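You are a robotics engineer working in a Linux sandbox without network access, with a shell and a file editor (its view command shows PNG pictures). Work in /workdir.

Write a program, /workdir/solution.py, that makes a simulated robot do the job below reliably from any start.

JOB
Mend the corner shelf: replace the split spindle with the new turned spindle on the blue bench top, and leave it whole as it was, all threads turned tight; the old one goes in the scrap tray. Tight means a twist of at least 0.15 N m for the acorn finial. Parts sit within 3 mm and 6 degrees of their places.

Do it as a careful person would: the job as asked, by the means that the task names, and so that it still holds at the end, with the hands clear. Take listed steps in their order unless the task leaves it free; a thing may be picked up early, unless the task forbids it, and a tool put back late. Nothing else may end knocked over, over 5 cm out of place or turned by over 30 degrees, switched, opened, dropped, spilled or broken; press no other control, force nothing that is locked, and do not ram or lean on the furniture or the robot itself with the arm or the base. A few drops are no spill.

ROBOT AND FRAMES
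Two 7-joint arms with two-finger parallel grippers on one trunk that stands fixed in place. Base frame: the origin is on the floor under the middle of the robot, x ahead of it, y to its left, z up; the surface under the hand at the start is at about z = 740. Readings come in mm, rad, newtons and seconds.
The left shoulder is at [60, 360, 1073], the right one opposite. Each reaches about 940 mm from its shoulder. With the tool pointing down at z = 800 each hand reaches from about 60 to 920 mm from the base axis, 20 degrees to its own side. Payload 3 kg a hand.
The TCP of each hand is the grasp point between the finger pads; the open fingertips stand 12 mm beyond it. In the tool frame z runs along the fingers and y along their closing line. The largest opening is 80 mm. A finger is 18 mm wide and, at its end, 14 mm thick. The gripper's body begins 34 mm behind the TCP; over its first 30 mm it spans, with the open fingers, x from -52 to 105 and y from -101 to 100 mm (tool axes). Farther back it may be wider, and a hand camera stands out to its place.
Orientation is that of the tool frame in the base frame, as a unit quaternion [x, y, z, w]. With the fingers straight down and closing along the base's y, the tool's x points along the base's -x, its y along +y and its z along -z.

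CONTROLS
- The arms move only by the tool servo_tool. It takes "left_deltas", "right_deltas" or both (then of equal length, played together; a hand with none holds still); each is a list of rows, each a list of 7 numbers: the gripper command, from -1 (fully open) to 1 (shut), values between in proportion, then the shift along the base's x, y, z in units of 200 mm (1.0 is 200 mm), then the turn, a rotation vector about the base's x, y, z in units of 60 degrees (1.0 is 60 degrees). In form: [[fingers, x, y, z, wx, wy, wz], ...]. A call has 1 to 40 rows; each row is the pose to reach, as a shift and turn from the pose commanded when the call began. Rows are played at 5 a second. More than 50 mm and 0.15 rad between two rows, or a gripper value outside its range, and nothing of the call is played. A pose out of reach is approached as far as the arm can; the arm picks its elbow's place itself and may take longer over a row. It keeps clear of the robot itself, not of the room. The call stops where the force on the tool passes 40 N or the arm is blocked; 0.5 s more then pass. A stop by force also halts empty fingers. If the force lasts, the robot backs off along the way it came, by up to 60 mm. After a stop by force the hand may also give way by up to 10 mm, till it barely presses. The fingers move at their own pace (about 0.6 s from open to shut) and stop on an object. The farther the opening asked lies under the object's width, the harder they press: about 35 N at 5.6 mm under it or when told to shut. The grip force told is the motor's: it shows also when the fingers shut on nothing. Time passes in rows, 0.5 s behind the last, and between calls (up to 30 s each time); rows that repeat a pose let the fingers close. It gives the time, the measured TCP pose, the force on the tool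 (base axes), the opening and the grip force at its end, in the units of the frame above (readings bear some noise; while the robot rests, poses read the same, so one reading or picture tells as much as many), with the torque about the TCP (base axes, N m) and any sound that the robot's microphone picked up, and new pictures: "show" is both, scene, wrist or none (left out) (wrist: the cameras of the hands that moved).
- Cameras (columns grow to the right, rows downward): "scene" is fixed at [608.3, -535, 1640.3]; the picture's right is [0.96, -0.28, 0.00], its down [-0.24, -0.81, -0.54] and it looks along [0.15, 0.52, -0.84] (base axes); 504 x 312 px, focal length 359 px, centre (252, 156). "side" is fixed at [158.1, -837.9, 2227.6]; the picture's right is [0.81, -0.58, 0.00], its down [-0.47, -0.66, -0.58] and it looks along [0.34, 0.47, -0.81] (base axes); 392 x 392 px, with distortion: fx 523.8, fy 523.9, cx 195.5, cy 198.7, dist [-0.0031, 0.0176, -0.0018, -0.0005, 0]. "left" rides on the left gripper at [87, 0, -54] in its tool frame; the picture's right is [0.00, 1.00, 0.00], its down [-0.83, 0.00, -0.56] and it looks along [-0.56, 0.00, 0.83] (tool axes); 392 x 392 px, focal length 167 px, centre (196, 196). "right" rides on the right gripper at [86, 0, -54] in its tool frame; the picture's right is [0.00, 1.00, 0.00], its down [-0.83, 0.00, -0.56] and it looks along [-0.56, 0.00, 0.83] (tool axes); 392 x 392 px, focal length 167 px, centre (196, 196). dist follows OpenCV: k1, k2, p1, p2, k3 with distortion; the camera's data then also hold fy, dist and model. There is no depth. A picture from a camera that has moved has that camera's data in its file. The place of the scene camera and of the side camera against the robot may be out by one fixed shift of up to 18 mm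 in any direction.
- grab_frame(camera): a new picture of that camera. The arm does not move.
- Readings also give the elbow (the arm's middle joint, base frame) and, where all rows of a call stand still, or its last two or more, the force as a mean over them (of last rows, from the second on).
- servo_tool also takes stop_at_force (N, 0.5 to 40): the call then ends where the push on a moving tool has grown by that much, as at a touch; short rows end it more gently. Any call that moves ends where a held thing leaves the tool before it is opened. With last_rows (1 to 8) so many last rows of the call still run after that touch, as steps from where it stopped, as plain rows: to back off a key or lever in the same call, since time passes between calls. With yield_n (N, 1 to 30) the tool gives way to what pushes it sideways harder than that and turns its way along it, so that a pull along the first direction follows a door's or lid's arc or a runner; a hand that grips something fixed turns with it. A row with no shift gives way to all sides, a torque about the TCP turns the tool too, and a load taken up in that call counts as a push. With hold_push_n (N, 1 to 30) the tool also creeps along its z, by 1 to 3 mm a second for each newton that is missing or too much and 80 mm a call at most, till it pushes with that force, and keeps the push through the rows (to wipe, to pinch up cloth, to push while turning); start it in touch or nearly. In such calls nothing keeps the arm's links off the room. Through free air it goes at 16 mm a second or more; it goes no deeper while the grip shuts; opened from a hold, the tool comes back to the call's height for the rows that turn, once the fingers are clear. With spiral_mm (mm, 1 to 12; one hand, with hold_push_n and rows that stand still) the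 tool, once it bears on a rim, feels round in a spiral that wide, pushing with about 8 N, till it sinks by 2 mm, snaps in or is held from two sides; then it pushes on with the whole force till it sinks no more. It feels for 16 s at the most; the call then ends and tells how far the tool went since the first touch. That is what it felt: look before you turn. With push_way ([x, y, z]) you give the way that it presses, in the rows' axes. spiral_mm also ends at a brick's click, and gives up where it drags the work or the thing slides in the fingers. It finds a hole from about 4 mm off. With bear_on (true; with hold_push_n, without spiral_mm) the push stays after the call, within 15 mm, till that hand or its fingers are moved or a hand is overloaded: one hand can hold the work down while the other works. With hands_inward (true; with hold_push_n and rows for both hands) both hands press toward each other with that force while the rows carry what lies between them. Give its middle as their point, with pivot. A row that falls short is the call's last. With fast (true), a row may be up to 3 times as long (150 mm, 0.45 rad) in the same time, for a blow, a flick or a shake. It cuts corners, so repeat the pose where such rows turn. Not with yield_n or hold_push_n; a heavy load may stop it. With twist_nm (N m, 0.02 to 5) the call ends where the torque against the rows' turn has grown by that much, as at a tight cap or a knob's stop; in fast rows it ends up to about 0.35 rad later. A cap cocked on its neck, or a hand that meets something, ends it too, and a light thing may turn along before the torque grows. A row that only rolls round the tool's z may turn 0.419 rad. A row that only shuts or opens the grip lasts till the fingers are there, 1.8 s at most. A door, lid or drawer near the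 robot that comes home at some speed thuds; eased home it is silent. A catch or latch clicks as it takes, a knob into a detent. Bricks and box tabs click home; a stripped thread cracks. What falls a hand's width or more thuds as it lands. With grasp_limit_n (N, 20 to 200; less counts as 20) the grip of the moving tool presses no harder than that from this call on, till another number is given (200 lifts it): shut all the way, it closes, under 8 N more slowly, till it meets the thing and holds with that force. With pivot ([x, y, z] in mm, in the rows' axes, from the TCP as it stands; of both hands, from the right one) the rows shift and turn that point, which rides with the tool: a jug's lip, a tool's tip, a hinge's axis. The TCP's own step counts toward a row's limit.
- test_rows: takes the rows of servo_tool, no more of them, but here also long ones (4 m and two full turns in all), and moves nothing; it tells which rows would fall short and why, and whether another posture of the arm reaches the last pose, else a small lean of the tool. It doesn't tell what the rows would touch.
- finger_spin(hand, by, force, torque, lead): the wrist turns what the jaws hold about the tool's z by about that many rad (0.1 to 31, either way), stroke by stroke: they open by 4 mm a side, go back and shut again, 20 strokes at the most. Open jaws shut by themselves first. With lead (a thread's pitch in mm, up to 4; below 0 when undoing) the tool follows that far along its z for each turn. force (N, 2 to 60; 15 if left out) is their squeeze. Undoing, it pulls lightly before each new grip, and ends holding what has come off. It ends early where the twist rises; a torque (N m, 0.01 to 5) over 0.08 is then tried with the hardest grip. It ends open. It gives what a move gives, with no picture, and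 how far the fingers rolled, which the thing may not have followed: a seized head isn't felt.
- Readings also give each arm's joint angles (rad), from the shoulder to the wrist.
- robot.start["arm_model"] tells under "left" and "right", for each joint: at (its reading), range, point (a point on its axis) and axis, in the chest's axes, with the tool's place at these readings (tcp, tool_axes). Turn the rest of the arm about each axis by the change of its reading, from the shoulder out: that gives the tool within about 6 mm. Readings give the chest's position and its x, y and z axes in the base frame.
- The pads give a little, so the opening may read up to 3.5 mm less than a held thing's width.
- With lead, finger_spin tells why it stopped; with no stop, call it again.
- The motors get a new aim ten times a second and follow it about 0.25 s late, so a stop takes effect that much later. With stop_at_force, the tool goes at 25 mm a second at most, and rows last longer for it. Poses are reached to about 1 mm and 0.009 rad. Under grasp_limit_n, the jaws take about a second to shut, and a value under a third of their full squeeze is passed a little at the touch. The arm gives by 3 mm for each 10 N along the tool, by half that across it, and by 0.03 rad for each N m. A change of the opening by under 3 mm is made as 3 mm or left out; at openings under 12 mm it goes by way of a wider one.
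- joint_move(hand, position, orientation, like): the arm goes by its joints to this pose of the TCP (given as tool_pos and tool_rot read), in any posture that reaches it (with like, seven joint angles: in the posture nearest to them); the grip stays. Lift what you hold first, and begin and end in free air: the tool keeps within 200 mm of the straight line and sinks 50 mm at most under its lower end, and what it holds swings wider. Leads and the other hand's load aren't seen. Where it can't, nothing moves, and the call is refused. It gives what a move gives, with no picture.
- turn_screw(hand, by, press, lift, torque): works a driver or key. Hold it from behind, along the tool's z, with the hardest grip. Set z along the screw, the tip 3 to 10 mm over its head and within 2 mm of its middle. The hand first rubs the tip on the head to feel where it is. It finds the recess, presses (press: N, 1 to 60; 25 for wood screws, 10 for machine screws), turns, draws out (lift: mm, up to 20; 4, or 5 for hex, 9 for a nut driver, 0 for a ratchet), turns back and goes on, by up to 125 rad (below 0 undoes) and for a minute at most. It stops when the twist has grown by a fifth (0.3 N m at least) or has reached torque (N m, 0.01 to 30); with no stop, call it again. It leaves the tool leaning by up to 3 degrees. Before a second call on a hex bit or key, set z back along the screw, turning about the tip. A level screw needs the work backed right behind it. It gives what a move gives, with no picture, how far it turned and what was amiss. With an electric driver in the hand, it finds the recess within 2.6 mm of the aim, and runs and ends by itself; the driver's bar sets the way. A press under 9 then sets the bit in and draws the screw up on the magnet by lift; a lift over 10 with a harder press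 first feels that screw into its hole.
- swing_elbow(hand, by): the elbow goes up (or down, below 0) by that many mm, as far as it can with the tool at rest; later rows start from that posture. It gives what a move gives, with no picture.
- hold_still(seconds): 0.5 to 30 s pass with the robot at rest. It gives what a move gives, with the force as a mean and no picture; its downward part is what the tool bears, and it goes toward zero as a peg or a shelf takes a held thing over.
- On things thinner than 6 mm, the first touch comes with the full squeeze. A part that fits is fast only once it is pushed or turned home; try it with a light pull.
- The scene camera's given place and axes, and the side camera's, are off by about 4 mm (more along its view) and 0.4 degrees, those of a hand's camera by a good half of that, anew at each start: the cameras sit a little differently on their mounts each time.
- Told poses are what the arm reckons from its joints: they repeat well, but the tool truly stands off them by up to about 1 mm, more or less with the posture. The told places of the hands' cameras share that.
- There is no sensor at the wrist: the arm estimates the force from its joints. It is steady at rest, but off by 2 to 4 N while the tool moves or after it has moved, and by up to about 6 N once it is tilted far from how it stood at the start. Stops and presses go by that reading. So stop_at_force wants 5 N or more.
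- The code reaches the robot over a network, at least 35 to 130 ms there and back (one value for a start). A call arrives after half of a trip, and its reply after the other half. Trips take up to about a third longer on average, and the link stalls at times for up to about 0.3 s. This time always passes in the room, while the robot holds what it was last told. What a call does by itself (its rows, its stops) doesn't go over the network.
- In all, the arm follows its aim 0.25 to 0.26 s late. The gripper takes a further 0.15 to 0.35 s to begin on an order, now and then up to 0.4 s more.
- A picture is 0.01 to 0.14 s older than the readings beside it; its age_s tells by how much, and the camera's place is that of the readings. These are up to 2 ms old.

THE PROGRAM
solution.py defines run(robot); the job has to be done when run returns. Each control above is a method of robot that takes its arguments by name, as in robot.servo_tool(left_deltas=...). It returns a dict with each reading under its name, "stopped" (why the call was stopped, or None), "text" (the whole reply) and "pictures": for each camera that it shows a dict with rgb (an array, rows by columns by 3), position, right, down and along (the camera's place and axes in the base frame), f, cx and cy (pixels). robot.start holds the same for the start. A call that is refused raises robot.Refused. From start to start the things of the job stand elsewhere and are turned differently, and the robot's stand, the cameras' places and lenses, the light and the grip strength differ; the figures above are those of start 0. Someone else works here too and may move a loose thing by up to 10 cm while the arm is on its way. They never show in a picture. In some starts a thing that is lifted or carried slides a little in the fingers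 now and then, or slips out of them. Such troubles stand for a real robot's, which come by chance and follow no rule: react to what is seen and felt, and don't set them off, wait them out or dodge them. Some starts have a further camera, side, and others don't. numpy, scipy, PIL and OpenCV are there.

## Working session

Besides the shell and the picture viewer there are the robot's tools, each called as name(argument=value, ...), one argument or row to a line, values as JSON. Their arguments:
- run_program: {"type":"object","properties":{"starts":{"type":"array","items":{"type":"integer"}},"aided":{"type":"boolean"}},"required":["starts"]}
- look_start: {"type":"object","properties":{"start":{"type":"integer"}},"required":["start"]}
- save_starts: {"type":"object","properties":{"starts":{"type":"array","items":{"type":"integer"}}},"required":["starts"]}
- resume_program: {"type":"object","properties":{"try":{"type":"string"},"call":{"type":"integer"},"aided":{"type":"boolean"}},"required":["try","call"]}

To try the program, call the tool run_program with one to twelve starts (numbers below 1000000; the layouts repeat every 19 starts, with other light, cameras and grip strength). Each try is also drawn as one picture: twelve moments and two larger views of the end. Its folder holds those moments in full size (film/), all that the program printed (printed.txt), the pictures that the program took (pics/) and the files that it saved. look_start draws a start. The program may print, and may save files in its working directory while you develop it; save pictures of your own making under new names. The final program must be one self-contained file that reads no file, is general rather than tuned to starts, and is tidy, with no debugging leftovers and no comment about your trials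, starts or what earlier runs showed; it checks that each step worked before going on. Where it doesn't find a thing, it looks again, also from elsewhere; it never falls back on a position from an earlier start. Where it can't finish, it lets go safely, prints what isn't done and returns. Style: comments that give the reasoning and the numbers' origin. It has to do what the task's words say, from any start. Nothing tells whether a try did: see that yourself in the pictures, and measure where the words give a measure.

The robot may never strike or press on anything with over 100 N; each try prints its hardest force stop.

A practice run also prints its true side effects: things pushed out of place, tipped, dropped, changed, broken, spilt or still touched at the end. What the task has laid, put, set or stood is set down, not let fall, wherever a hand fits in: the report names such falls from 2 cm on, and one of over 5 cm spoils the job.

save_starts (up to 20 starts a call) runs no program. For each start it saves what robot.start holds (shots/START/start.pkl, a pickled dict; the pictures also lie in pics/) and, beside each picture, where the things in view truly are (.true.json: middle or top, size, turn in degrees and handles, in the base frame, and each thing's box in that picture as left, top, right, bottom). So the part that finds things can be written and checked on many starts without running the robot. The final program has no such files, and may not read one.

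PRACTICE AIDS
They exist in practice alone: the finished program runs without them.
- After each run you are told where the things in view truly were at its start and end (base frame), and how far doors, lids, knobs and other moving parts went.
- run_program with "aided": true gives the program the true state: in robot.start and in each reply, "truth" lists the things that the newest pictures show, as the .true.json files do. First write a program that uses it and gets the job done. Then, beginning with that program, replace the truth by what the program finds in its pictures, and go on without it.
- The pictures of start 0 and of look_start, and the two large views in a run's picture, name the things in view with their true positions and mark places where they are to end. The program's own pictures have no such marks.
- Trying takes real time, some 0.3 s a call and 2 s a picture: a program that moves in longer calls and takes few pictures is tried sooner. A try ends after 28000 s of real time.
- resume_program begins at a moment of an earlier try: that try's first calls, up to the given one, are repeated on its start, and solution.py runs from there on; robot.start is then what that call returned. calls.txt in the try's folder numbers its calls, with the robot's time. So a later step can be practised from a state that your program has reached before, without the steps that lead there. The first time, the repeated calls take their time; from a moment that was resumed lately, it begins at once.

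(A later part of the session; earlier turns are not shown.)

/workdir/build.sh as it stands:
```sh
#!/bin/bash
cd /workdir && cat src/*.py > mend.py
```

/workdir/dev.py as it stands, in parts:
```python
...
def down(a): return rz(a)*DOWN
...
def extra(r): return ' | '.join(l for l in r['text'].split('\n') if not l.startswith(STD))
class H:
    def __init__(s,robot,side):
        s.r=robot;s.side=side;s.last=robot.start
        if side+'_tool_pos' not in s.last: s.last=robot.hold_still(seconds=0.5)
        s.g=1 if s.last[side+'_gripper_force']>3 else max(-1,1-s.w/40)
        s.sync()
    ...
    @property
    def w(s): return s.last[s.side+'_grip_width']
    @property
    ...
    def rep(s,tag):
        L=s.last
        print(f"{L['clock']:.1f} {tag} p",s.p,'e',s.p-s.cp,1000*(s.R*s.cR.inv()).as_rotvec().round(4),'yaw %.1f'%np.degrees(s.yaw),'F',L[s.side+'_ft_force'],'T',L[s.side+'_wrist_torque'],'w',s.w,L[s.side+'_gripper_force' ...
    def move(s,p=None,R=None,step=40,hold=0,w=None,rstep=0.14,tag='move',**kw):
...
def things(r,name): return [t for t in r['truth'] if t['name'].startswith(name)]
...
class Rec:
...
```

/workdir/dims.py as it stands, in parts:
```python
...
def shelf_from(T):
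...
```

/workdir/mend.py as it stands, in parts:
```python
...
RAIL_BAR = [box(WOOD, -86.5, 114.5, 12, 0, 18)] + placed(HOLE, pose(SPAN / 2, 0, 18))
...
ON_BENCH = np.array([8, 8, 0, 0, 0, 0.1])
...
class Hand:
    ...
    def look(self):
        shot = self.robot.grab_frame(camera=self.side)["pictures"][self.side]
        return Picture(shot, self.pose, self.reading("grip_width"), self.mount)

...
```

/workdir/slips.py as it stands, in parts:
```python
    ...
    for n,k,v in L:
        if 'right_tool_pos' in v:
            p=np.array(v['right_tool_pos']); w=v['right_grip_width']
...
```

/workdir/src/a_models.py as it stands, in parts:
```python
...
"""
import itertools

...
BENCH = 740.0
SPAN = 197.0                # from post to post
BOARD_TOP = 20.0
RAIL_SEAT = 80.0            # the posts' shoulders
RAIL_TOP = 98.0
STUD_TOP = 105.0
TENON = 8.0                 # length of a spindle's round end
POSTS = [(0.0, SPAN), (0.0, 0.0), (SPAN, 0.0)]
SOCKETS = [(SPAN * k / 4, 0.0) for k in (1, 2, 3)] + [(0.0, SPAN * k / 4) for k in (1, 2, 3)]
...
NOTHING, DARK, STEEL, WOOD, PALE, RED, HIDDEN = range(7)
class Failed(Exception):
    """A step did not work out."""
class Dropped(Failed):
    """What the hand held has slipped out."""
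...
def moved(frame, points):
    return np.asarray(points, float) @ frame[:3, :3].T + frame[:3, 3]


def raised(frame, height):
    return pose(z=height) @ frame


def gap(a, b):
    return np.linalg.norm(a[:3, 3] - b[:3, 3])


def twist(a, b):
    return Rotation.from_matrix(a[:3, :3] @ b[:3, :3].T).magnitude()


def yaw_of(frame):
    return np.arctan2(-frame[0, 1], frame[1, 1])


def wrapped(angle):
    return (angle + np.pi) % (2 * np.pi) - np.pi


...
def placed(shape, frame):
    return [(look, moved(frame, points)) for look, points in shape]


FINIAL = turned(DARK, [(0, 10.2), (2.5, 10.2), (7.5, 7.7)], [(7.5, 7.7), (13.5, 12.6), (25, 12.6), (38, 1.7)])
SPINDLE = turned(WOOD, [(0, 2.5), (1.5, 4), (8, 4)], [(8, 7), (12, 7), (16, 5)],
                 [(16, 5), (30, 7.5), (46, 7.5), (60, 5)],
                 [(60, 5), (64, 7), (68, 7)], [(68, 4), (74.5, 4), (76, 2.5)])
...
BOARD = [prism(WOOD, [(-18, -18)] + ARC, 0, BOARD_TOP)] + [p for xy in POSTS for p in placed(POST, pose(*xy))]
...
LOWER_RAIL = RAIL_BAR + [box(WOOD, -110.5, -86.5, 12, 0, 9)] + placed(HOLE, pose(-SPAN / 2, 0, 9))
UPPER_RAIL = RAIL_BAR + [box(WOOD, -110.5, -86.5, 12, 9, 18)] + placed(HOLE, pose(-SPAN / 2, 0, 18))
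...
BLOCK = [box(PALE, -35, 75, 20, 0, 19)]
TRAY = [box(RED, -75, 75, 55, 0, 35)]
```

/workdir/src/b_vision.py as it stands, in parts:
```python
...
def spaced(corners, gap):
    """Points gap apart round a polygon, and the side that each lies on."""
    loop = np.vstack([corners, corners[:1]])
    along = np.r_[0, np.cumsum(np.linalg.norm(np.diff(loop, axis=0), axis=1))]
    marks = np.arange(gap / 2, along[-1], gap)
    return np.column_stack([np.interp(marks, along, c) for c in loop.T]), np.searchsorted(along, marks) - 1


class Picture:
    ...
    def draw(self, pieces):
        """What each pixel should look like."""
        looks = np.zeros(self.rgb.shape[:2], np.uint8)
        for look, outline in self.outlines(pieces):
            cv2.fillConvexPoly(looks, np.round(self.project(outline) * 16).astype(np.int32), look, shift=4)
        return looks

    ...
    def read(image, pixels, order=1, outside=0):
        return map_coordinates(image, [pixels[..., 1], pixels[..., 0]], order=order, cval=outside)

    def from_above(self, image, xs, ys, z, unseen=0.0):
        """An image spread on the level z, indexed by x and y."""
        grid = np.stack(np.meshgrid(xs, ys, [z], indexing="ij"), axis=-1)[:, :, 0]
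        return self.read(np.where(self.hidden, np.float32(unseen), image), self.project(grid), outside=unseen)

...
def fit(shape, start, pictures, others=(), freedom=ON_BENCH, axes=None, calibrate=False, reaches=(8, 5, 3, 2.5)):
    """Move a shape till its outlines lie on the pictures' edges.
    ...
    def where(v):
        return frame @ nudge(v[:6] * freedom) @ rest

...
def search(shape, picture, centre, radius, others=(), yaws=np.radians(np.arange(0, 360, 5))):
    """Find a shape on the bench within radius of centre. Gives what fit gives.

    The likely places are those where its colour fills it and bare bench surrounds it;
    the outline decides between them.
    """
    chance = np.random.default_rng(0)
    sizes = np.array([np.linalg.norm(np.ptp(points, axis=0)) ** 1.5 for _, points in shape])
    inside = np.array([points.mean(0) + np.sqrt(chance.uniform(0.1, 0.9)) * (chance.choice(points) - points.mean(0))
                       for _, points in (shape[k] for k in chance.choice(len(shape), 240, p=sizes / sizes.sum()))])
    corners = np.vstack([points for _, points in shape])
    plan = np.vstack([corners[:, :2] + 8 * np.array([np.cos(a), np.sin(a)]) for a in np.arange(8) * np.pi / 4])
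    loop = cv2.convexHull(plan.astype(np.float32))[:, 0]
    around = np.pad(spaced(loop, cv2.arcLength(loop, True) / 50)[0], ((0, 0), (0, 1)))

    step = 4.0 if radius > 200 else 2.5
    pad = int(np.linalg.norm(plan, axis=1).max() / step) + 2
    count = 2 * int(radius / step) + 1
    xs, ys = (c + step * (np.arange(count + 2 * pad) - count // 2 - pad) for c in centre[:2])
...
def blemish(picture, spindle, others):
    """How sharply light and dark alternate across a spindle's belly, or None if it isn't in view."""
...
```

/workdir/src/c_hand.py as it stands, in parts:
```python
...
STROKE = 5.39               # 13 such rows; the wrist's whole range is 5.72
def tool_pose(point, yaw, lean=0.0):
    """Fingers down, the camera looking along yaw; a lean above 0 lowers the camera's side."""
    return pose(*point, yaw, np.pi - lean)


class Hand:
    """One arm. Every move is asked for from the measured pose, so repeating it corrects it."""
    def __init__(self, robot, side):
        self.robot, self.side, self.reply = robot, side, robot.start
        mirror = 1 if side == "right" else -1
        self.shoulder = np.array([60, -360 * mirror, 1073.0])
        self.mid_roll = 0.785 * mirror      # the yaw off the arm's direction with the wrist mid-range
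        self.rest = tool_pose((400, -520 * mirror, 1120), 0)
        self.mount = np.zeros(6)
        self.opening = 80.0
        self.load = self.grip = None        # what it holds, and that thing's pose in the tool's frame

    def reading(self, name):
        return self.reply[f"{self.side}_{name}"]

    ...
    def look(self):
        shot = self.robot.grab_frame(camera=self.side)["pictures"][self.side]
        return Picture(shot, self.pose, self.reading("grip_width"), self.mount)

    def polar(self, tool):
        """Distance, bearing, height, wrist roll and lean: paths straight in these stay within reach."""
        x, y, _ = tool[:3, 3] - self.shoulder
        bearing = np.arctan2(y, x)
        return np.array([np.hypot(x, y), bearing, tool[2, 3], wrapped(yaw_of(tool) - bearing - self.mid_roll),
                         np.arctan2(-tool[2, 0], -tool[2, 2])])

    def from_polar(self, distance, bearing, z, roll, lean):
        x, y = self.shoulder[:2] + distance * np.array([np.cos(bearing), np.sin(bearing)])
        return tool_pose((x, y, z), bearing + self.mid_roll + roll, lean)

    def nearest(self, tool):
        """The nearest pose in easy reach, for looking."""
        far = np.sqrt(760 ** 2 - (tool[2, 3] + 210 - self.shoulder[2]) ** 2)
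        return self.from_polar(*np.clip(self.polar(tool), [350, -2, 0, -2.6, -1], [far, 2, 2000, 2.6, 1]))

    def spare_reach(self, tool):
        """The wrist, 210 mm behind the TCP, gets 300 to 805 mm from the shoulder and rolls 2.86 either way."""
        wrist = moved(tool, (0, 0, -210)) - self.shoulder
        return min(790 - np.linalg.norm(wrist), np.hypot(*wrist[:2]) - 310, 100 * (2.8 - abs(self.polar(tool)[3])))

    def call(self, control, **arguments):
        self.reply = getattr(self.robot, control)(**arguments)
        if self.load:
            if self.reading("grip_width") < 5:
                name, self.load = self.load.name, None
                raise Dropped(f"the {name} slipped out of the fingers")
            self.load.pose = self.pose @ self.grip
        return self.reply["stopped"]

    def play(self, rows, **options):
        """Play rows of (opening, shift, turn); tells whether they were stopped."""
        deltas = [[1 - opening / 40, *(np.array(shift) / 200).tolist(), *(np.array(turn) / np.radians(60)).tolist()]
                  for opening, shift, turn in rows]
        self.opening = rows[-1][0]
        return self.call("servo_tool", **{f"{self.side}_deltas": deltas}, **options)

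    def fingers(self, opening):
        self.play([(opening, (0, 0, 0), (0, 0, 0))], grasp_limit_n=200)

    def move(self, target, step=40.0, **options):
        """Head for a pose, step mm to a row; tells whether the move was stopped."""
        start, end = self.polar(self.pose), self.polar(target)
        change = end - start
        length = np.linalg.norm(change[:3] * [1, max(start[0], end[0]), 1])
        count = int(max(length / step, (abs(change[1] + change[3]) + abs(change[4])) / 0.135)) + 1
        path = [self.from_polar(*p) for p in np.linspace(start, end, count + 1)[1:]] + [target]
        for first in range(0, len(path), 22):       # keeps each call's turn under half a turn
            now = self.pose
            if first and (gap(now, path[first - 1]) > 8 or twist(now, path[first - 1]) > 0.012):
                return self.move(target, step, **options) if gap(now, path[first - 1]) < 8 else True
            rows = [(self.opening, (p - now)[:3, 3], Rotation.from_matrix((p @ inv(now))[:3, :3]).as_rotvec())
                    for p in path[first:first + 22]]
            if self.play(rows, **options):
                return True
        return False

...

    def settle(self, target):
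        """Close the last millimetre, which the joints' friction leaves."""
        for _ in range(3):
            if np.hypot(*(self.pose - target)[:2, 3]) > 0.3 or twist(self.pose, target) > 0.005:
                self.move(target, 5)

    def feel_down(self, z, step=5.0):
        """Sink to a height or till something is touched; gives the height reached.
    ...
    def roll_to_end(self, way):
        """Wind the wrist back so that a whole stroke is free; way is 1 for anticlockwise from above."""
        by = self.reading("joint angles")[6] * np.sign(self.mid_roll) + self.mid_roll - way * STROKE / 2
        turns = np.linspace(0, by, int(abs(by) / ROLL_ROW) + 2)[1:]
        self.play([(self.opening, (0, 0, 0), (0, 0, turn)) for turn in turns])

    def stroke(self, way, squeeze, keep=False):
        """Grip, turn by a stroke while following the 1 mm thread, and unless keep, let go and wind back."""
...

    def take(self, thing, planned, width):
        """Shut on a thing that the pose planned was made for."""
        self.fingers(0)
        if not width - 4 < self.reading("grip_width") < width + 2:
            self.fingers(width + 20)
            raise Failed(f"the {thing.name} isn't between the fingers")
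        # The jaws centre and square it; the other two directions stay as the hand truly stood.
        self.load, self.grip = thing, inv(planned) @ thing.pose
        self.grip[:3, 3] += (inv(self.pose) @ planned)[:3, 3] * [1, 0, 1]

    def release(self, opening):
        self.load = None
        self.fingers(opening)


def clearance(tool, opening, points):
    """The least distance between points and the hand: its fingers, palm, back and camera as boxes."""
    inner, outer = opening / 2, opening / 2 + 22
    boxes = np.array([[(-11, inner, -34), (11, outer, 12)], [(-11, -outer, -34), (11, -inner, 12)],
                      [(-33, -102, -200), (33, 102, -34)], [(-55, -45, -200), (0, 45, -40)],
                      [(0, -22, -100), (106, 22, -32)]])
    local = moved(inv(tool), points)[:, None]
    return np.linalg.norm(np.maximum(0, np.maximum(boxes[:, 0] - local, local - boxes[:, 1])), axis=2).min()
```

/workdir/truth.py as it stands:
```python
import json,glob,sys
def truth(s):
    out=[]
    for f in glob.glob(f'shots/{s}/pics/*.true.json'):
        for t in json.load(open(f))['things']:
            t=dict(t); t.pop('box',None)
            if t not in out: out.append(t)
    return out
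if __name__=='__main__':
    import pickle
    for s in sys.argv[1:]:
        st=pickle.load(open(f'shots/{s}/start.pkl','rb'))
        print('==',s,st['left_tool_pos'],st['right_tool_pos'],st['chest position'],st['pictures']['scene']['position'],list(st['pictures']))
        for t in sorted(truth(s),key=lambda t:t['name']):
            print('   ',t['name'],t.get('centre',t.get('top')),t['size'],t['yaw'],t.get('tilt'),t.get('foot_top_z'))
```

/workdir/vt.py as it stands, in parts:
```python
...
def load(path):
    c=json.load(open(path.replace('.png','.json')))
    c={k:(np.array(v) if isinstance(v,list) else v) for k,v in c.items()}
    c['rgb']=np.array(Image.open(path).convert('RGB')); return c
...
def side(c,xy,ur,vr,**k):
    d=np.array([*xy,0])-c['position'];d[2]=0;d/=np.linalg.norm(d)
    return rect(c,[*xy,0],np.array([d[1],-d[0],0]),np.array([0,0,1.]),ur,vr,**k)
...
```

```bash
cd /workdir; python - <<'E'
p='src/a_models.py'; s=open(p).read()
s=s.rstrip('\n')+'''


class Thing:
    """Something on the bench, or else on a base: another thing or a hand. Its place is told from there."""

    def __init__(self, name, shape, base=None, place=None, hold=0.0, width=0.0):
        self.name, self.shape, self.base, self.place = name, shape, base, place
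        self.seat = place                       # where it belongs
        self.hold, self.width = hold, width     # how high the fingers take it, and how thick it is there

    @property
    def pose(self):
        return self.base.pose @ self.place if self.base else self.place

    @property
    def root(self):
        return self.base if isinstance(self.base, Thing) else self


def pieces_of(things):
    return [piece for thing in things if thing.root.place is not None for piece in placed(thing.shape, thing.pose)]


def points_of(pieces):
    return np.vstack([np.zeros((0, 3))] + [points for _, points in pieces])


def middle(pieces):
    points = points_of(pieces)
    return (points.min(0) + points.max(0))[:2] / 2


'''
open(p,'w').write(s)
p='src/b_vision.py'; s=open(p).read()
s=s.replace("corners = np.vstack([points for _, points in shape])","corners = points_of(shape)")
open(p,'w').write(s.rstrip('\n')+'\n\n\n')
p='src/c_hand.py'; s=open(p).read()
a=s.index("    def call(self"); b=s.index("    def play(self")
s=s[:a]+'''    def call(self, control, **arguments):
        self.reply = getattr(self.robot, control)(**arguments)
        if self.load and self.reading("grip_width") < 5:
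            raise Dropped(f"the {self.unload().name} slipped out of the fingers")
        return self.reply["stopped"]

'''+s[b:]
a=s.index("    def move(self"); b=s.index("    def settle(self")
s=s[:a]+'''    def move(self, target, step):
        """Head for a pose, step mm to a row, for at most half a turn."""
        now = self.pose
        start, end = self.polar(now), self.polar(target)
        change = end - start
        length = np.linalg.norm(change[:3] * [1, max(start[0], end[0]), 1])
        count = int(max(length / step, (abs(change[1] + change[3]) + abs(change[4])) / 0.135)) + 1
        path = [self.from_polar(*p) for p in np.linspace(start, end, count + 1)[1:]] + [target]
        if self.play([(self.opening, (p - now)[:3, 3], Rotation.from_matrix((p @ inv(now))[:3, :3]).as_rotvec())
                      for p in path[:22]]):
            raise Failed(f"the {self.side} hand was stopped on its way to {np.round(target[:3, 3])}")

    def go(self, target, step=40.0):
        """Go to a pose through what should be free air."""
        for _ in range(6):
            if gap(self.pose, target) < 2.5 and twist(self.pose, target) < 0.03:
                return
            self.move(target, step)
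        raise Failed(f"the {self.side} hand can't get to {np.round(target[:3, 3])}")

'''+s[b:]
a=s.index("    def take(self"); b=s.index("def clearance")
s=s[:a]+'''    def grip(self, thing):
        self.fingers(0)
        if not thing.width - 4 < self.reading("grip_width") < thing.width + 2:
            raise Failed(f"the {thing.name} isn't between the fingers")

    def take(self, thing):
        """Count a gripped thing as the load. The jaws have centred and squared it."""
        place = inv(self.pose) @ thing.pose
        turn = wrapped(yaw_of(thing.pose) - yaw_of(self.pose))
        square = pose(yaw=np.pi * np.round(turn / np.pi) - turn if "rail" in thing.name else -turn)
        self.load, thing.base, thing.place = thing, self, pose(y=-place[1, 3]) @ place @ square

    def unload(self):
        thing, self.load = self.load, None
        thing.base, thing.place = None, thing.pose
        return thing


'''+s[b:]
s=s.replace("        self.load = self.grip = None        # what it holds, and that thing's pose in the tool's frame\n","        self.load = None\n")
open(p,'w').write(s.rstrip('\n')+'\n\n\n')
E
cat > src/d_job.py <<'E'
# ------------------------------------------------------------------- the job
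YAWS = np.radians(np.arange(0, 360, 10))
CELL = 5.0
XS, YS = np.arange(150, 1100, CELL), np.arange(-900, 600, CELL)
# How far a load may have slid in the fingers, along and about the tool's axes.
IN_HAND = np.array([3, 1.5, 3, 0, 0.06, 0.005])


class Job:
    def __init__(self, robot):
        self.robot, self.right, self.left = robot, Hand(robot, "right"), Hand(robot, "left")
        self.shelf, self.block, self.tray = Thing("shelf", BOARD, width=24), Thing("block", BLOCK), Thing("tray", TRAY)
        self.spindles = [Thing("spindle", SPINDLE, self.shelf, pose(*xy, BOARD_TOP - TENON), 56, 15) for xy in SOCKETS]
        self.new, self.old = Thing("new spindle", SPINDLE, self.block, pose(z=11), 56, 15), None
        self.rails = [Thing("lower rail", LOWER_RAIL, self.shelf, pose(SPAN / 2, 0, RAIL_SEAT), 14, 24),
                      Thing("upper rail", UPPER_RAIL, self.shelf, pose(0, SPAN / 2, RAIL_SEAT, np.pi / 2), 14, 24)]
        self.finials = [Thing(f"{name} finial", FINIAL, self.shelf, pose(*xy, RAIL_TOP), 19.5, 25)
                        for name, xy in zip(("first", "corner", "third"), POSTS)]
        self.things = [self.shelf, self.block, self.tray, self.new] + self.spindles + self.rails + self.finials
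        self.bare = np.zeros((len(XS), len(YS)), np.uint8)      # bench with nothing unknown on it
        self.leaflet = np.zeros((0, 3))
        self.dragged = np.zeros(2)

    # ---- knowing where things are
    def scene(self, root):
        """The pieces of a thing and its parts, in its own frame, and all other pieces in the room's."""
        body = root.shape + [piece for t in self.things if t.base is root for piece in placed(t.shape, t.place)]
        held = [hand.load for hand in (self.right, self.left) if hand.load not in (None, root)]
        others = pieces_of(t for t in self.things if t.root is not root and t not in held)
        return body, others + [(HIDDEN, points) for _, points in pieces_of(held)]

    def obstacles(self, *but):
        standing = [t for t in self.things if t not in but and not isinstance(t.base, Hand)]
        return np.vstack([points_of(pieces_of(standing)), self.leaflet])

    def look_down(self, hand, spot, height, turn=0.0):
        """A picture with a spot of the bench in its middle; the camera sits 87 mm back and looks 29 degrees ahead."""
        yaw = np.arctan2(*(spot - hand.shoulder[:2])[::-1]) + turn
        back = 0.55 * (height + 54) - 87
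        self.travel(hand, hand.nearest(pose(*spot, BENCH, yaw) @ tool_pose((-back, 0, height), 0)))
        return hand.look()

    def seek(self, hand, thing):
        """Look for a thing from high up: where it last was, then all over the bench."""
        body, others = self.scene(thing)
        height, radius = (230, 170) if thing in self.finials else (400, 330)
        spots = [] if thing.place is None else [middle(placed(body, thing.place))]
        spots += [np.array([x, y * np.sign(hand.shoulder[1])]) for x, y in
                  ((620, 180), (500, 480), (620, -120), (400, 200), (780, 400))]
        for turn, spot in itertools.product((0, 0.8), spots):
            for _ in range(2):          # a find at the picture's side is checked in the middle of another
                picture = self.look_down(hand, spot, height, turn)
                place, match = search(body, picture, spot, radius, self.scene(thing)[1])
                if match < 0.45:
                    break
                aimed, spot = spot, middle(placed(body, place))
                if np.linalg.norm(spot - aimed) < radius / 4:
                    thing.place = place
                    return picture
        raise Failed(f"the {thing.name} can't be found")

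    def chart(self, picture):
        """Note where the picture shows bare bench. What known things cover counts as bare: they are kept track of."""
        known = cv2.dilate(picture.draw(pieces_of(self.things)), np.ones((9, 9), np.uint8)) > 0
        bare = cv2.medianBlur(np.where(known, np.float32(1), picture.bench), 5)
        seen = picture.from_above(bare, XS, YS, BENCH, unseen=-100)
        self.bare[seen >= 0] = seen[seen >= 0] > 0.5

    def room(self, points):
        """How far points are from anything but bare bench; the floor beyond the bench's rim doesn't count."""
        _, labels = cv2.connectedComponents(self.bare, connectivity=4)
        top = labels == np.bincount(labels[self.bare > 0]).argmax()
        distances = CELL * cv2.distanceTransform(top.astype(np.uint8), cv2.DIST_L2, 5)
        return map_coordinates(distances, [(points[..., 0] - XS[0]) / CELL, (points[..., 1] - YS[0]) / CELL], order=0)

    def survey(self):
        pictures = [self.seek(self.left, self.tray)]
        self.travel(self.left, self.left.rest)
        pictures += [self.seek(self.right, self.shelf), self.seek(self.right, self.block),
                     self.look_down(self.right, np.array([480, -480]), 400)]
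        for picture in pictures:
            self.chart(picture)
        # The instruction leaflet stands behind the work and leans back by 20 degrees.
        paper = sum(p.from_above(p.paper * (p.draw(pieces_of(self.things)) == 0), XS, YS, BENCH) for p in pictures[:3])
        paper = cv2.morphologyEx((paper > 0.5).astype(np.uint8), cv2.MORPH_OPEN, np.ones((3, 3), np.uint8))
        count, labels = cv2.connectedComponents(paper)
        if count > 1:
            cells = np.argwhere(labels == np.bincount(labels[paper > 0]).argmax())
            foot, _ = spaced(cv2.convexHull(cells)[:, 0] * CELL + [XS[0], YS[0]], 15)
            self.leaflet = np.array([(x + 0.36 * z, y, BENCH + z) for x, y in foot for z in range(0, 200, 20)])

    def calibrate(self, hand):
        """Look at the shelf from four sides, which shows where the camera truly sits on the hand."""
        views = [((SPAN / 2, 30, 152), -np.pi / 2), ((30, SPAN / 2, 152), np.pi),
                 ((SPAN / 2, 10, 170), np.pi / 2), ((10, SPAN / 2, 170), 0)]
        views = [hand.nearest(self.shelf.pose @ tool_pose(*view)) for view in views]
        hand.fingers(80)
        pictures = []
        for view in sorted(views, key=lambda view: -hand.polar(view)[3]):
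            self.travel(hand, view)
            pictures.append(hand.look())
        body, others = self.scene(self.shelf)
        hand.mount[:] = 0
        place, match = fit(body, self.shelf.pose, pictures, others, calibrate=True)
        if match < 0.75:
            hand.mount[:] = 0
            self.seek(hand, self.shelf)
            raise Failed("the views of the shelf don't agree")
        self.shelf.place = place
        return pictures

    def find_split(self):
        self.make_room()
        pictures = self.calibrate(self.right)
        above = pieces_of(self.rails + self.finials)
        marks = [max(blemish(picture, spindle.pose, above) or 0 for picture in pictures) for spindle in self.spindles]
        if max(marks) < 1.2 * sorted(marks)[-2]:
            raise Failed("no spindle stands out as split")
        self.old = self.spindles[np.argmax(marks)]
        self.old.name = "split spindle"

    def check_load(self, hand, picture):
        """Measure how the load sits in the fingers: it may have slid."""
        thing = hand.load
        others = self.scene(thing)[1]
        found, match = fit(thing.shape, thing.pose, [picture], others, IN_HAND / 3, hand.pose)
        if match < 0.85:
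            for x, z in itertools.product((-4, -2, 0, 2, 4), (0, 4)):
                start = hand.pose @ pose(x, 0, z) @ thing.place
                other, better = fit(thing.shape, start, [picture], others, IN_HAND, hand.pose)
                if better > match + 0.05:
                    found, match = other, better
        if match > 0.6:
            thing.place = inv(hand.pose) @ found

    # ---- getting about
    def safe_height(self, hand, tool):
        """The height at which the fingertips, the camera and the load pass 12 mm over everything."""
        low = [(0, 0, 12), (106, 0, -32)]
        if hand.load:
            low = np.vstack([low, points_of(placed(hand.load.shape, hand.load.place))])
        tops = points_of(pieces_of(t for t in self.things if not isinstance(t.base, Hand)))[:, 2]
        return max(tops, default=BENCH) + 12 - (low @ tool[2, :3]).min()

    def aloft(self, hand, tool):
        return raised(tool, max(0, self.safe_height(hand, tool) - tool[2, 3]))

    def travel(self, hand, target):
        """Go up, across and down."""
        hand.go(self.aloft(hand, hand.pose), 25)
        hand.go(self.aloft(hand, target))
        hand.go(target, 25)

    def best(self, hand, tools, opening, *but):
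        """Of these poses one with room round the hand and reach to spare, and then with little roll to get there."""
        points = self.obstacles(*but)

        def merit(tool):
            near = points[np.linalg.norm(points - tool[:3, 3], axis=1) < 180]
            room, reach = clearance(tool, opening, near), hand.spare_reach(tool)
            roll = abs(hand.polar(tool)[3] - hand.polar(hand.pose)[3])
            return min(room - 1, reach) > 0, min(room, 12) + min(reach, 24) / 4 - 1.5 * roll
        tool = max(tools, key=merit, default=None)
        if tool is None or not merit(tool)[0]:
            raise Failed(f"the {hand.side} hand has no room or reach for that")
        return tool

    def approach(self, hand, thing, plan, height):
        """Come to hover height over plan(), a pose that depends on where the thing is; gives that pose.

        Someone may have moved the thing, so it is looked at from a safe height first, then from close by.
        """
        root, least, seen = thing.root, 0.7, False
        for _ in range(8):
            aim = plan()
            hover = raised(aim, height)
            close = seen and np.hypot(*(hover - hand.pose)[:2, 3]) < 10 and twist(hover, hand.pose) < 0.2
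            if close:
                hand.go(hover, 25)
            else:
                self.travel(hand, self.aloft(hand, hover))
            picture = hand.look()
            body, others = self.scene(root)
            place, match = fit(body, root.pose, [picture], others)
            seen = match >= least
            if not seen:
                self.seek(hand, root)
                least = 0.45
                continue
            root.place = place
            if hand.load:
                self.check_load(hand, picture)
            aim = plan()
            if gap(raised(aim, height), hand.pose) < 5 and twist(aim, hand.pose) < 0.05:
                return aim
        raise Failed(f"the {thing.name} can't be made out")

    def straddle(self, hand, thing, plan):
        """Bring the open fingers down round a thing."""
        hand.fingers(thing.width + 22)
        target = self.approach(hand, thing, plan, 48)
        hand.go(raised(target, 48))
        if hand.feel_down(target[2, 3]) > target[2, 3] + 4:
            raise Failed(f"the fingers met something on their way to the {thing.name}")
        hand.settle(target)
        return target

    @staticmethod
    def grasps(thing, frame, lean=0.0):
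        """A rail is held 6 mm off its middle, so that the camera sees a stud hole; round things from any side."""
        if "rail" in thing.name:
            return [frame @ pose(yaw=yaw) @ tool_pose((-6, 0, thing.hold), 0) for yaw in (0, np.pi)]
        return [tool_pose(moved(frame, (0, 0, thing.hold)), yaw, lean) for yaw in YAWS]

    def pick(self, hand, thing, lean=0.0):
        def plan():
            tools = self.grasps(thing, thing.pose, lean)
            if thing in self.rails:     # the same hold has to reach the shelf
                fittings = self.grasps(thing, self.shelf.pose @ thing.seat)
                tools = [tool for tool, fitting in zip(tools, fittings) if hand.spare_reach(fitting) > 5]
            return self.best(hand, tools, thing.width + 22, thing)
        self.straddle(hand, thing, plan)
        hand.grip(thing)
        self.lift(hand, thing)

    def lift(self, hand, thing):
        """Draw a gripped thing straight up, slowly while studs or a socket guide it."""
        step = 5 if thing.base else 15
        hand.take(thing)
        hand.go(raised(hand.pose, 32), step)
        self.check_load(hand, hand.look())

    def set_down(self, hand, target):
        """Lower the load till it touches, and let go."""
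        hand.go(raised(target, 12), 20)
        if hand.feel_down(target[2, 3] - 1.5, 2) > target[2, 3] + 5:
            raise Failed(f"something is in the way of the {hand.load.name}")
        hand.fingers(hand.unload().width + 22)

    def free_spots(self, hand):
        """Poses of the hand that stand its load on bare bench, nearest to the shelf first."""
        thing, points = hand.load, self.obstacles()
        ends = np.array([(x, 0, 0) for x in (np.linspace(-110, 110, 12) if thing in self.rails else [0])])
        frames = [pose(x, y, BENCH, yaw) for x, y in itertools.product(XS[::5], YS[::5])
                  if 370 < np.hypot(*(hand.shoulder[:2] - (x, y))) < 700 for yaw in (YAWS[::3] if len(ends) > 1 else [0])]
        feet = np.array([moved(frame, ends)[:, :2] for frame in frames])
        # Open fingers reach 45 mm out; the palm 107 mm, and it comes down to 46 mm over the bench.
        free = ((self.room(feet).min(1) > 45) & (cKDTree(points[:, :2]).query(feet)[0].min(1) > 58)
                & (cKDTree(points[points[:, 2] > BENCH + 42, :2]).query(feet.mean(1))[0] > 125))
        order = np.argsort(np.linalg.norm(feet.mean(1) - middle(pieces_of([self.shelf])), axis=1), kind="stable")
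        tools = [frames[k] @ inv(thing.place) for k in order if free[k]]
        return [tool for tool in tools if hand.spare_reach(tool) > 40]

    def park(self, hand):
        """Stand the load on a spot that a last look shows to be bare."""
        thing = hand.load
        for _ in range(4):
            spots = self.free_spots(hand)
            if not spots:
                break
            target = self.best(hand, spots[:6], thing.width + 22)
            self.travel(hand, self.aloft(hand, target))
            picture = hand.look()
            self.chart(picture)
            if any(gap(target, spot) + twist(target, spot) < 0.1 for spot in self.free_spots(hand)):
                place = target @ thing.place
                self.check_load(hand, picture)
                self.set_down(hand, place @ inv(thing.place))
                thing.place = place
                return
        raise Failed(f"there is no free spot for the {thing.name}")

    # ---- moving the whole shelf
    def make_room(self):
        """Slide the shelf, as little as will do, if the hands can't work on it where it is."""
        def slack(shift):
            posts = moved(self.shelf.pose, [(*xy, 0) for xy in POSTS])[:, :2] + shift
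            reaches = np.linalg.norm(posts - self.right.shoulder[:2], axis=1)
            # Turning a finial swings the camera round at 107 mm, 150 mm over the bench.
            sheet = self.leaflet[self.leaflet[:, 2] > BENCH + 130, :2]
            slacks = [765 - reaches.max(), reaches.min() - 335, cKDTree(sheet).query(posts)[0].min() - 118]
            if self.old and self.old.base is self.shelf:
                slacks.append(850 - np.linalg.norm(self.old.pose[:2, 3] + shift - self.left.shoulder[:2]))
            return min(slacks)
        if slack(np.zeros(2)) >= 0:
            return
        outline = moved(self.shelf.pose, BOARD[0][1])[:, :2]
        others = cKDTree(self.obstacles(*(t for t in self.things if t.root is self.shelf))[:, :2])
        berth = min(20, others.query(outline)[0].min() - 1)
        for shift in sorted(itertools.product(range(-200, 201, 5), repeat=2), key=np.linalg.norm):
            if slack(shift) >= 10:
                swept = np.vstack([outline + share * np.array(shift) for share in np.linspace(0.2, 1, 5)])
                if others.query(swept)[0].min() >= berth and self.room(swept).min() > 0:
                    return self.drag(np.array(shift, float))
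        raise Failed("there is no place to slide the shelf to")

    def drag(self, shift):
        """Slide the shelf by a rail, held where the palm and the camera fit between the finials, or else by a post."""
        def plan():
            tools = [rail.pose @ pose(yaw=yaw) @ tool_pose((28, 0, rail.hold), 0)
                     for rail in self.rails if rail.base is self.shelf for yaw in (0, np.pi)]
            tools = tools or [self.shelf.pose @ tool_pose((*xy, RAIL_SEAT), yaw) for xy in POSTS for yaw in YAWS]
            return self.best(hand, [tool for tool in tools if hand.spare_reach(pose(*shift) @ tool) > 0], 46)
        hand = self.right
        self.straddle(hand, self.shelf, plan)
        hand.grip(self.shelf)
        hand.go(pose(*shift) @ hand.pose, 6)
        self.shelf.place = pose(*shift) @ self.shelf.place
        self.dragged += shift
        hand.fingers(46)

    def slide_back(self):
        if self.dragged.any():
            self.drag(-self.dragged)

    # ---- taking apart
    def wound(self, finial, frame, way):
        """The hold on a finial that stands at frame, with the wrist wound back for a stroke that way."""
        distance, bearing, z, _, _ = self.right.polar(raised(frame, finial.hold))
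        return self.right.from_polar(distance, bearing, z, -way * STROKE / 2, 0)

    def unscrew(self, finial):
        """The thread is some six turns long; eight strokes make nearly seven."""
        hand = self.right
        self.straddle(hand, finial, lambda: self.wound(finial, finial.pose, 1))
        hand.roll_to_end(1)
        hand.grip(finial)
        for k in range(8):
            hand.stroke(1, 20 if k else 200, keep=k == 7)
        hand.grip(finial)
        self.lift(hand, finial)

    def take_off(self, thing):
        if thing.base is self.shelf:
            self.make_room()
            if thing in self.finials:
                self.unscrew(thing)
            else:
                self.pick(self.right, thing)
        if self.right.load:
            self.park(self.right)

    def scrap(self):
        """Taken with the hand leaning one way and set down with it leaning the other, the spindle nearly lies."""
        def plan():
            tools = []
            for yaw in YAWS:
                pieces = placed(SPINDLE, tool_pose((0, 0, 0), yaw, -0.61) @ self.old.place)
                z = BENCH + 4 - points_of(pieces)[:, 2].min()
                tools.append(tool_pose((*(self.tray.pose[:2, 3] - middle(pieces)), z), yaw, -0.61))
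            return self.best(hand, tools, 37)
        hand = self.left
        if not hand.load:
            self.make_room()
            self.travel(self.right, self.right.rest)
            self.calibrate(hand)
            self.pick(hand, self.old, 0.52)
        self.set_down(hand, self.approach(hand, self.tray, plan, 100))
        self.travel(hand, self.aloft(hand, hand.pose))
        self.things.remove(self.old)
        self.look_down(hand, self.tray.pose[:2, 3], 150)
        self.travel(hand, hand.rest)

    # ---- putting together
    def fit_in(self, thing, seat, depth):
        """Lower a spindle into its socket, or a rail over its studs and tenons; these guide it for depth mm."""
        def plan():
            frame = self.shelf.pose @ seat
            frames = [frame] if thing in self.rails else [pose(*frame[:3, 3], yaw) for yaw in YAWS]
            return self.best(hand, [f @ inv(thing.place) for f in frames], thing.width + 22)
        hand = self.right
        if not hand.load:
            self.make_room()
            self.pick(hand, thing)
        for _ in range(4):
            target = self.approach(hand, self.shelf, plan, depth + 8)
            hand.settle(raised(target, depth + 8))
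            if hand.feel_down(target[2, 3] - 2, 2.5) > target[2, 3] + 2.3:
                hand.play([(0, (0, 0, 0), (0, 0, 0))] * 20, hold_push_n=8, spiral_mm=3)
            if hand.pose[2, 3] < target[2, 3] + 2.3:
                hand.fingers(hand.unload().width + 22)
                thing.base, thing.place = self.shelf, seat
                return
            hand.go(raised(hand.pose, target[2, 3] + depth + 8 - hand.pose[2, 3]), 5)
        raise Failed(f"the {thing.name} doesn't go home")

    def screw_on(self, finial):
        def plan():
            tool = self.wound(finial, self.shelf.pose @ finial.seat, -1)
            return pose(*((self.shelf.pose @ finial.seat) - tool @ finial.place)[:3, 3]) @ tool
        hand = self.right
        if finial.base is not self.shelf:
            if not hand.load:
                self.make_room()
                self.pick(hand, finial)
            target = self.approach(hand, self.shelf, plan, 22)
            hand.settle(raised(target, 22))
            hand.roll_to_end(-1)
            hand.feel_down(target[2, 3] + STUD_TOP - RAIL_TOP - 1.5, 2)
            hand.unload()
            finial.base, finial.place = self.shelf, finial.seat
            # Six quick strokes stay half a turn short of the seat; the rest is felt for.
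            for _ in range(6):
                hand.stroke(-1, 20)
        else:
            self.straddle(hand, finial, lambda: self.wound(finial, finial.pose, -1))
        self.tighten(finial)

    def tighten(self, finial):
        """The twist is felt to 0.05 N m, and the pads slip at 0.01 N m for each newton of grip."""
        hand = self.right
        hand.grip(finial)
        torque = float(np.clip(0.01 * hand.reading("gripper_force") - 0.05, 0.2, 0.26))
        stops = 0
        for _ in range(4):
            stops += "twist" in (hand.call("finger_spin", hand="right", by=12, force=15, torque=torque, lead=1) or "")
            if stops >= (2 if torque < 0.24 else 1):
                hand.fingers(finial.width + 22)
                return
        raise Failed(f"the {finial.name} doesn't get tight")

    def steps(self):
        return ([("find the shelf, the new spindle and the tray", self.survey),
                 ("tell which spindle is split", self.find_split)]
                + [(f"take off the {t.name}", partial(self.take_off, t)) for t in self.finials + self.rails[::-1]]
                + [("put the split spindle in the tray", self.scrap),
                   ("fit the new spindle", lambda: self.fit_in(self.new, self.old.seat, TENON))]
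                + [(f"fit the {t.name}", partial(self.fit_in, t, t.seat, STUD_TOP - RAIL_SEAT)) for t in self.rails]
                + [(f"screw the {t.name} tight", partial(self.screw_on, t)) for t in self.finials]
                + [("slide the shelf back", self.slide_back)])

    def attempt(self, what, step):
        for _ in range(3):
            try:
                step()
                return True
            except (Failed, self.robot.Refused) as trouble:
                print(f"Trying to {what}: {trouble}")
        return False

    def clear_away(self):
        for hand in (self.left, self.right):
            if hand.load:
                self.park(hand)
            self.travel(hand, hand.rest)


def run(robot):
    job = Job(robot)
    steps = job.steps()
    while steps and job.attempt(*steps[0]):
        steps.pop(0)
    job.attempt("clear the hands away", job.clear_away)
    print("Not done: " + "; ".join(what for what, _ in steps) if steps else "The shelf is mended.")
E
sed -i 's/^import itertools$/import itertools\nfrom functools import partial/' src/a_models.py
sed -i 's/axis=2).min()$/axis=2).min(initial=100)/' src/c_hand.py
./build.sh; python -c "import mend"
```

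```text
(no output)
```

```bash
cd /workdir; cat > tail.py <<'E'


# ---- development harness (not part of the program)
import sys, time, pickle, traceback
sys.path.insert(0, '/workdir')
from dev import Rec, extra
from dims import shelf_from
np.set_printoptions(precision=2, suppress=True, linewidth=220)
OUT = None
def log(*a): print(*a, file=OUT, flush=True)
class Rec2(Rec):
    n = 0
    def _put(s, n, k, v):
        Rec._put(s, n, k, v)
        if n == 'start': return
        Rec2.n += 1
        if n != 'grab_frame':
            side = 'left' if 'left_deltas' in k or k.get('hand') == 'left' else 'right'
            o = {a: b for a, b in k.items() if 'deltas' not in a and a != 'hand'}
            log(f"   .{Rec2.n} {v['clock']:.0f}s {side[0]} {len(k.get(side+'_deltas',[]))}", v[side+'_tool_pos'], 'q7', v[side+'_joint angles'][6], 'F', v[side+'_ft_force'], 'w', v[side+'_grip_width'], v[side+'_gripper_force'], o or '', extra(v)[:150])
        else: Rec2.truth = v.get('truth')
def kind(shape):
    for n, s in (('shelf', BOARD), ('acorn', FINIAL), ('spindle', SPINDLE), ('rail', RAIL_BAR), ('block', BLOCK), ('tray', TRAY)):
        if shape[0][1].shape == s[0][1].shape and shape[0][0] == s[0][0]: return n
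def err(shape, W, T):
    k = kind(shape)
    if not T or W is None: return ''
    try:
        if k == 'shelf':
            o, a, R = shelf_from(T); S = pose(*o, 740, a); c = [65, 65, 0]
            return np.r_[(moved(W, c) - moved(S, c))[:2], np.degrees(wrapped(yaw_of(W) - a))]
        c = moved(W, {'acorn': (0, 0, 19), 'spindle': (0, 0, 38), 'rail': (2, 0, 9), 'block': (0, 0, 49), 'tray': (0, 0, 17)}[k])
        t = min((t for t in T if {'block': 'spindle'}.get(k, k) in t['name'] and 'centre' in t), key=lambda t: np.linalg.norm(c - t['centre']))
        return c - t['centre'], 'tilt', round(float(np.degrees(np.arccos(min(1, W[2, 2])))), 1), t['tilt']
    except Exception: return '?'
_fit, _search, _look, _blemish, _attempt = fit, search, Hand.look, blemish, Job.attempt
DEPTH = [0]; FITS = None
def fit(shape, start, pictures, others=(), freedom=ON_BENCH, axes=None, **k):
    mount = pictures[0].mount.copy()
    W, m = _fit(shape, start, pictures, others, freedom, axes, **k)
    if not DEPTH[0]:
        held = axes is not None and np.allclose(axes, pictures[0].tool)
        small = lambda ps: [(l, p.astype(np.float32)) for l, p in ps]
        pickle.dump(([p.n for p in pictures], small(shape), start, small(others), freedom, axes, k, mount, W, m), FITS); FITS.flush()
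        log(f"  fit@{pictures[0].n}", 'held' if held else '', kind(shape), round(m, 2), (inv(axes) @ W)[:3, 3] if held else np.r_[W[:3, 3], np.degrees(yaw_of(W))], 'err', err(shape, W, pictures[0].truth),
            pictures[0].mount * [1, 1, 1, 1e3, 1e3, 1e3] if k.get('calibrate') else '')
    return W, m
def search(shape, picture, *a, **k):
    DEPTH[0] += 1
    try: W, m = _search(shape, picture, *a, **k)
    finally: DEPTH[0] -= 1
    log(f"  search@{picture.n}", kind(shape), round(m, 2), None if W is None else np.r_[W[:3, 3], np.degrees(yaw_of(W))], 'err', err(shape, W, picture.truth))
    return W, m
def blemish(picture, spindle, others):
    b = _blemish(picture, spindle, others)
    if b: log(f"  blemish@{picture.n}", spindle[:2, 3].round(), round(b, 3))
    return b
def look(self):
    p = _look(self); p.n = Rec2.n - N0; p.truth = Rec2.truth; return p
Hand.look = look
def attempt(self, what, step):
    global K
    K += 1
    if RESUME and K <= RESUME[1]:
        if K < RESUME[1]: return True
        st = pickle.load(open(f'/workdir/runs/{RESUME[0]}/state{K}.pkl', 'rb'))
        objs = self.things + [self.right, self.left]
        self.all = objs
        for o, d in zip(objs + [self], st):
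            for a, v in d.items():
                if isinstance(v, tuple) and v[0] == 'ref': v = objs[v[1]]
                if isinstance(v, tuple) and v[0] == 'refs': v = [objs[i] for i in v[1]]
                if a in ('base', 'place', 'name', 'mount', 'opening', 'load', 'old', 'things', 'bare', 'leaflet', 'dragged', 'seat'): setattr(o, a, v)
    if not hasattr(self, 'all'): self.all = self.things + [self.right, self.left]
    def enc(v):
        if isinstance(v, (Thing, Hand)): return ('ref', self.all.index(v))
        if isinstance(v, list) and v and isinstance(v[0], Thing): return ('refs', [self.all.index(t) for t in v])
        return v
    pickle.dump([{a: enc(v) for a, v in vars(o).items() if a not in ('robot', 'reply', 'all', 'shape')} for o in self.all + [self]], open(f'state{K}.pkl', 'wb'))
    log(f"STEP {K} call {Rec2.n} real {time.time()-T0:.0f}: {what}")
    if STOP and K >= STOP: raise SystemExit
    return _attempt(self, what, step)
Job.attempt = attempt
_run, _print = run, print
def print(*a, **k):
    _print(*a, **k)
    if 'file' not in k: _print('PRINT', *a, file=OUT, flush=True)
def run(robot):
    global OUT, FITS, K, T0, N0
    OUT, FITS, K, T0 = open('out.txt', 'w'), open('fits.pkl', 'wb'), 0, time.time()
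    N0 = Rec2.n = RESUME[2] if RESUME else 0
    robot = Rec2(robot)
    if 'right_tool_pos' not in robot.start: robot.start = robot.hold_still(seconds=0.5)
    try: _run(robot)
    except SystemExit: pass
    except Exception: print(traceback.format_exc()[-900:])
E
cat > mkdev.sh <<'E'
#!/bin/bash
# usage: mkdev.sh STOP [run step]   -> development solution.py
cd /workdir && ./build.sh
R=None
if [ -n "$2" ]; then C=$(grep "^STEP $3 " runs/$2/out.txt | awk '{print $4}'); R="('$2',$3,$C)"; echo "resume call $C"; fi
(cat mend.py tail.py; echo "STOP=${1:-0}; RESUME=$R") > solution.py
python -c "import solution"
E
chmod +x mkdev.sh; ./mkdev.sh 0; df -h /workdir | tail -1
```

```text
/dev/vda        252G  1.9G   80G   3% /
```

run_program(
  starts=[1,0,5],
  aided=true,
)

```text
start 1: the program ran to its end; ended at 428 s after 177 calls; force stops 0; side effects: none; picture: runs/015_start1/film.png
truly, at the start (base frame, mm): galleried corner shelf middle [561.0, -96.0, 793.0], turned 111.0 degrees; turned spindle middle [674.0, -108.0, 790.0], turned 111.0 degrees; turned spindle middle [615.0, -360.0, 789.0], turned -90.0 degrees; turned spindle middle [638.0, -16.0, 790.0], turned 111.0 degrees; turned spindle middle [646.0, -172.0, 790.0], turned 111.0 degrees; turned spindle middle [600.0, -190.0, 790.0], turned 111.0 degrees; turned spindle middle [554.0, -207.0, 790.0], turned 111.0 degrees; lower gallery rail middle [656.0, -60.0, 829.0], turned 111.0 degrees; upper gallery rail middle [598.0, -190.0, 829.0], turned -159.0 degrees; acorn finial middle [692.0, -154.0, 857.0], turned 111.0 degrees; acorn finial middle [620.0, 30.0, 857.0], turned 111.0 degrees; acorn finial middle [508.0, -225.0, 857.0], turned 111.0 degrees; split spindle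 middle [656.0, -62.0, 790.0], turned 111.0 degrees; scrap tray top [615.0, 230.0, 744.0], turned -90.0 degrees; scrap tray middle [615.0, 230.0, 757.0], turned -90.0 degrees
truly, at the end (base frame, mm): galleried corner shelf middle [558.0, -94.0, 793.0], turned 112.0 degrees; turned spindle middle [671.0, -105.0, 790.0], turned 112.0 degrees; turned spindle middle [615.0, -360.0, 789.0], turned -90.0 degrees; turned spindle middle [634.0, -13.0, 790.0], turned 112.0 degrees; turned spindle middle [643.0, -168.0, 790.0], turned 111.0 degrees; turned spindle middle [597.0, -187.0, 790.0], turned 111.0 degrees; turned spindle middle [552.0, -205.0, 790.0], turned 111.0 degrees; lower gallery rail middle [448.0, -350.0, 749.0], turned 120.0 degrees; upper gallery rail middle [400.0, 72.0, 749.0], turned -120.0 degrees; acorn finial middle [452.0, -1.0, 759.0], turned -150.0 degrees; acorn finial middle [376.0, -151.0, 759.0], turned -174.0 degrees; acorn finial middle [426.0, -76.0, 759.0], turned -137.0 degrees; split spindle middle [652.0, -59.0, 790.0], turned 112.0 degrees; scrap tray top [615.0, 230.0, 744.0], turned -90.0 degrees
Trying to put the split spindle in the tray: the left hand has no room or reach for that
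Trying to put the split spindle in the tray: the left hand has no room or reach for that
Trying to put the split spindle in the tray: the left hand has no room or reach for that
Not done: put the split spindle in the tray; fit the new spindle; fit the lower rail; fit the upper rail; screw the first finial tight; screw the corner finial tight; screw the third finial tight; slide the shelf back

start 0: the program ran to its end; ended at 463 s after 210 calls; force stops 0; side effects: none; picture: runs/015_start0/film.png
truly, at the start (base frame, mm): galleried corner shelf middle [727.0, -126.0, 793.0], turned 96.0 degrees; turned spindle middle [833.0, -167.0, 790.0], turned 96.0 degrees; turned spindle middle [715.0, -360.0, 789.0], turned -90.0 degrees; turned spindle middle [823.0, -69.0, 790.0], turned 96.0 degrees; turned spindle middle [790.0, -221.0, 790.0], turned 96.0 degrees; turned spindle middle [741.0, -226.0, 790.0], turned 96.0 degrees; turned spindle middle [692.0, -231.0, 790.0], turned 96.0 degrees; lower gallery rail middle [828.0, -116.0, 829.0], turned 96.0 degrees; upper gallery rail middle [739.0, -226.0, 829.0], turned -174.0 degrees; acorn finial middle [839.0, -216.0, 857.0], turned 96.0 degrees; acorn finial middle [818.0, -20.0, 857.0], turned 96.0 degrees; acorn finial middle [643.0, -237.0, 857.0], turned 96.0 degrees; split spindle middle [828.0, -118.0, 790.0], turned 96.0 degrees; scrap tray top [715.0, 230.0, 744.0], turned -90.0 degrees; scrap tray middle [715.0, 230.0, 757.0], turned -90.0 degrees
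truly, at the end (base frame, mm): galleried corner shelf middle [640.0, -136.0, 793.0], turned 95.0 degrees; turned spindle middle [746.0, -179.0, 790.0], turned 96.0 degrees; turned spindle middle [715.0, -360.0, 789.0], turned -90.0 degrees; turned spindle middle [737.0, -80.0, 790.0], turned 96.0 degrees; turned spindle middle [701.0, -232.0, 790.0], turned 97.0 degrees; turned spindle middle [653.0, -237.0, 790.0], turned 95.0 degrees; turned spindle middle [603.0, -242.0, 790.0], turned 95.0 degrees; lower gallery rail middle [723.0, -209.0, 772.0], turned 108.0 degrees; upper gallery rail middle [597.0, 50.0, 749.0], turned -180.0 degrees; acorn finial middle [549.0, -25.0, 759.0], turned -162.0 degrees; acorn finial middle [453.0, -151.0, 759.0], turned 179.0 degrees; acorn finial middle [500.0, -100.0, 759.0], turned -163.0 degrees; split spindle middle [741.0, -130.0, 790.0], turned 96.0 degrees; scrap tray top [715.0, 230.0, 744.0], turned -90.0 degrees
Trying to take off the lower rail: the lower rail slipped out of the fingers
Trying to put the split spindle in the tray: the left hand has no room or reach for that
Trying to put the split spindle in the tray: the left hand has no room or reach for that
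Trying to put the split spindle in the tray: the left hand has no room or reach for that
Not done: put the split spindle in the tray; fit the new spindle; fit the lower rail; fit the upper rail; screw the first finial tight; screw the corner finial tight; screw the third finial tight; slide the shelf back

start 5: the program ran to its end; ended at 448 s after 192 calls; force stops 0; side effects: none; picture: runs/015_start5/film.png
truly, at the start (base frame, mm): galleried corner shelf middle [618.0, -115.0, 793.0], turned 162.0 degrees; turned spindle middle [699.0, -35.0, 790.0], turned 162.0 degrees; turned spindle middle [615.0, -360.0, 789.0], turned -90.0 degrees; turned spindle middle [605.0, -4.0, 790.0], turned 162.0 degrees; turned spindle middle [731.0, -97.0, 790.0], turned 162.0 degrees; turned spindle middle [715.0, -143.0, 790.0], turned 162.0 degrees; turned spindle middle [700.0, -190.0, 790.0], turned 162.0 degrees; lower gallery rail middle [650.0, -19.0, 829.0], turned 162.0 degrees; upper gallery rail middle [715.0, -145.0, 829.0], turned -108.0 degrees; acorn finial middle [746.0, -50.0, 857.0], turned 162.0 degrees; acorn finial middle [558.0, 11.0, 857.0], turned 162.0 degrees; acorn finial middle [685.0, -237.0, 857.0], turned 162.0 degrees; split spindle middle [652.0, -19.0, 790.0], turned 162.0 degrees; scrap tray top [615.0, 230.0, 744.0], turned -90.0 degrees; scrap tray middle [615.0, 230.0, 757.0], turned -90.0 degrees; shelf leaflet middle [888.0, -193.0, 873.0], turned -89.0 degrees
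truly, at the end (base frame, mm): galleried corner shelf middle [586.0, -112.0, 793.0], turned 164.0 degrees; turned spindle middle [664.0, -29.0, 790.0], turned 164.0 degrees; turned spindle middle [615.0, -360.0, 789.0], turned -90.0 degrees; turned spindle middle [570.0, -2.0, 790.0], turned 164.0 degrees; turned spindle middle [698.0, -90.0, 790.0], turned 163.0 degrees; turned spindle middle [684.0, -138.0, 790.0], turned 163.0 degrees; turned spindle middle [670.0, -185.0, 790.0], turned 163.0 degrees; lower gallery rail middle [474.0, -372.0, 749.0], turned 120.0 degrees; upper gallery rail middle [375.0, -77.0, 749.0], turned -90.0 degrees; acorn finial middle [450.0, -200.0, 759.0], turned -114.0 degrees; acorn finial middle [450.0, -125.0, 759.0], turned -133.0 degrees; acorn finial middle [499.0, -250.0, 759.0], turned -92.0 degrees; split spindle middle [617.0, -16.0, 790.0], turned 164.0 degrees; scrap tray top [615.0, 230.0, 744.0], turned -90.0 degrees
Trying to put the split spindle in the tray: the left hand has no room or reach for that
Trying to put the split spindle in the tray: the left hand has no room or reach for that
Trying to put the split spindle in the tray: the left hand has no room or reach for that
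Not done: put the split spindle in the tray; fit the new spindle; fit the lower rail; fit the upper rail; screw the first finial tight; screw the corner finial tight; screw the third finial tight; slide the shelf back
```

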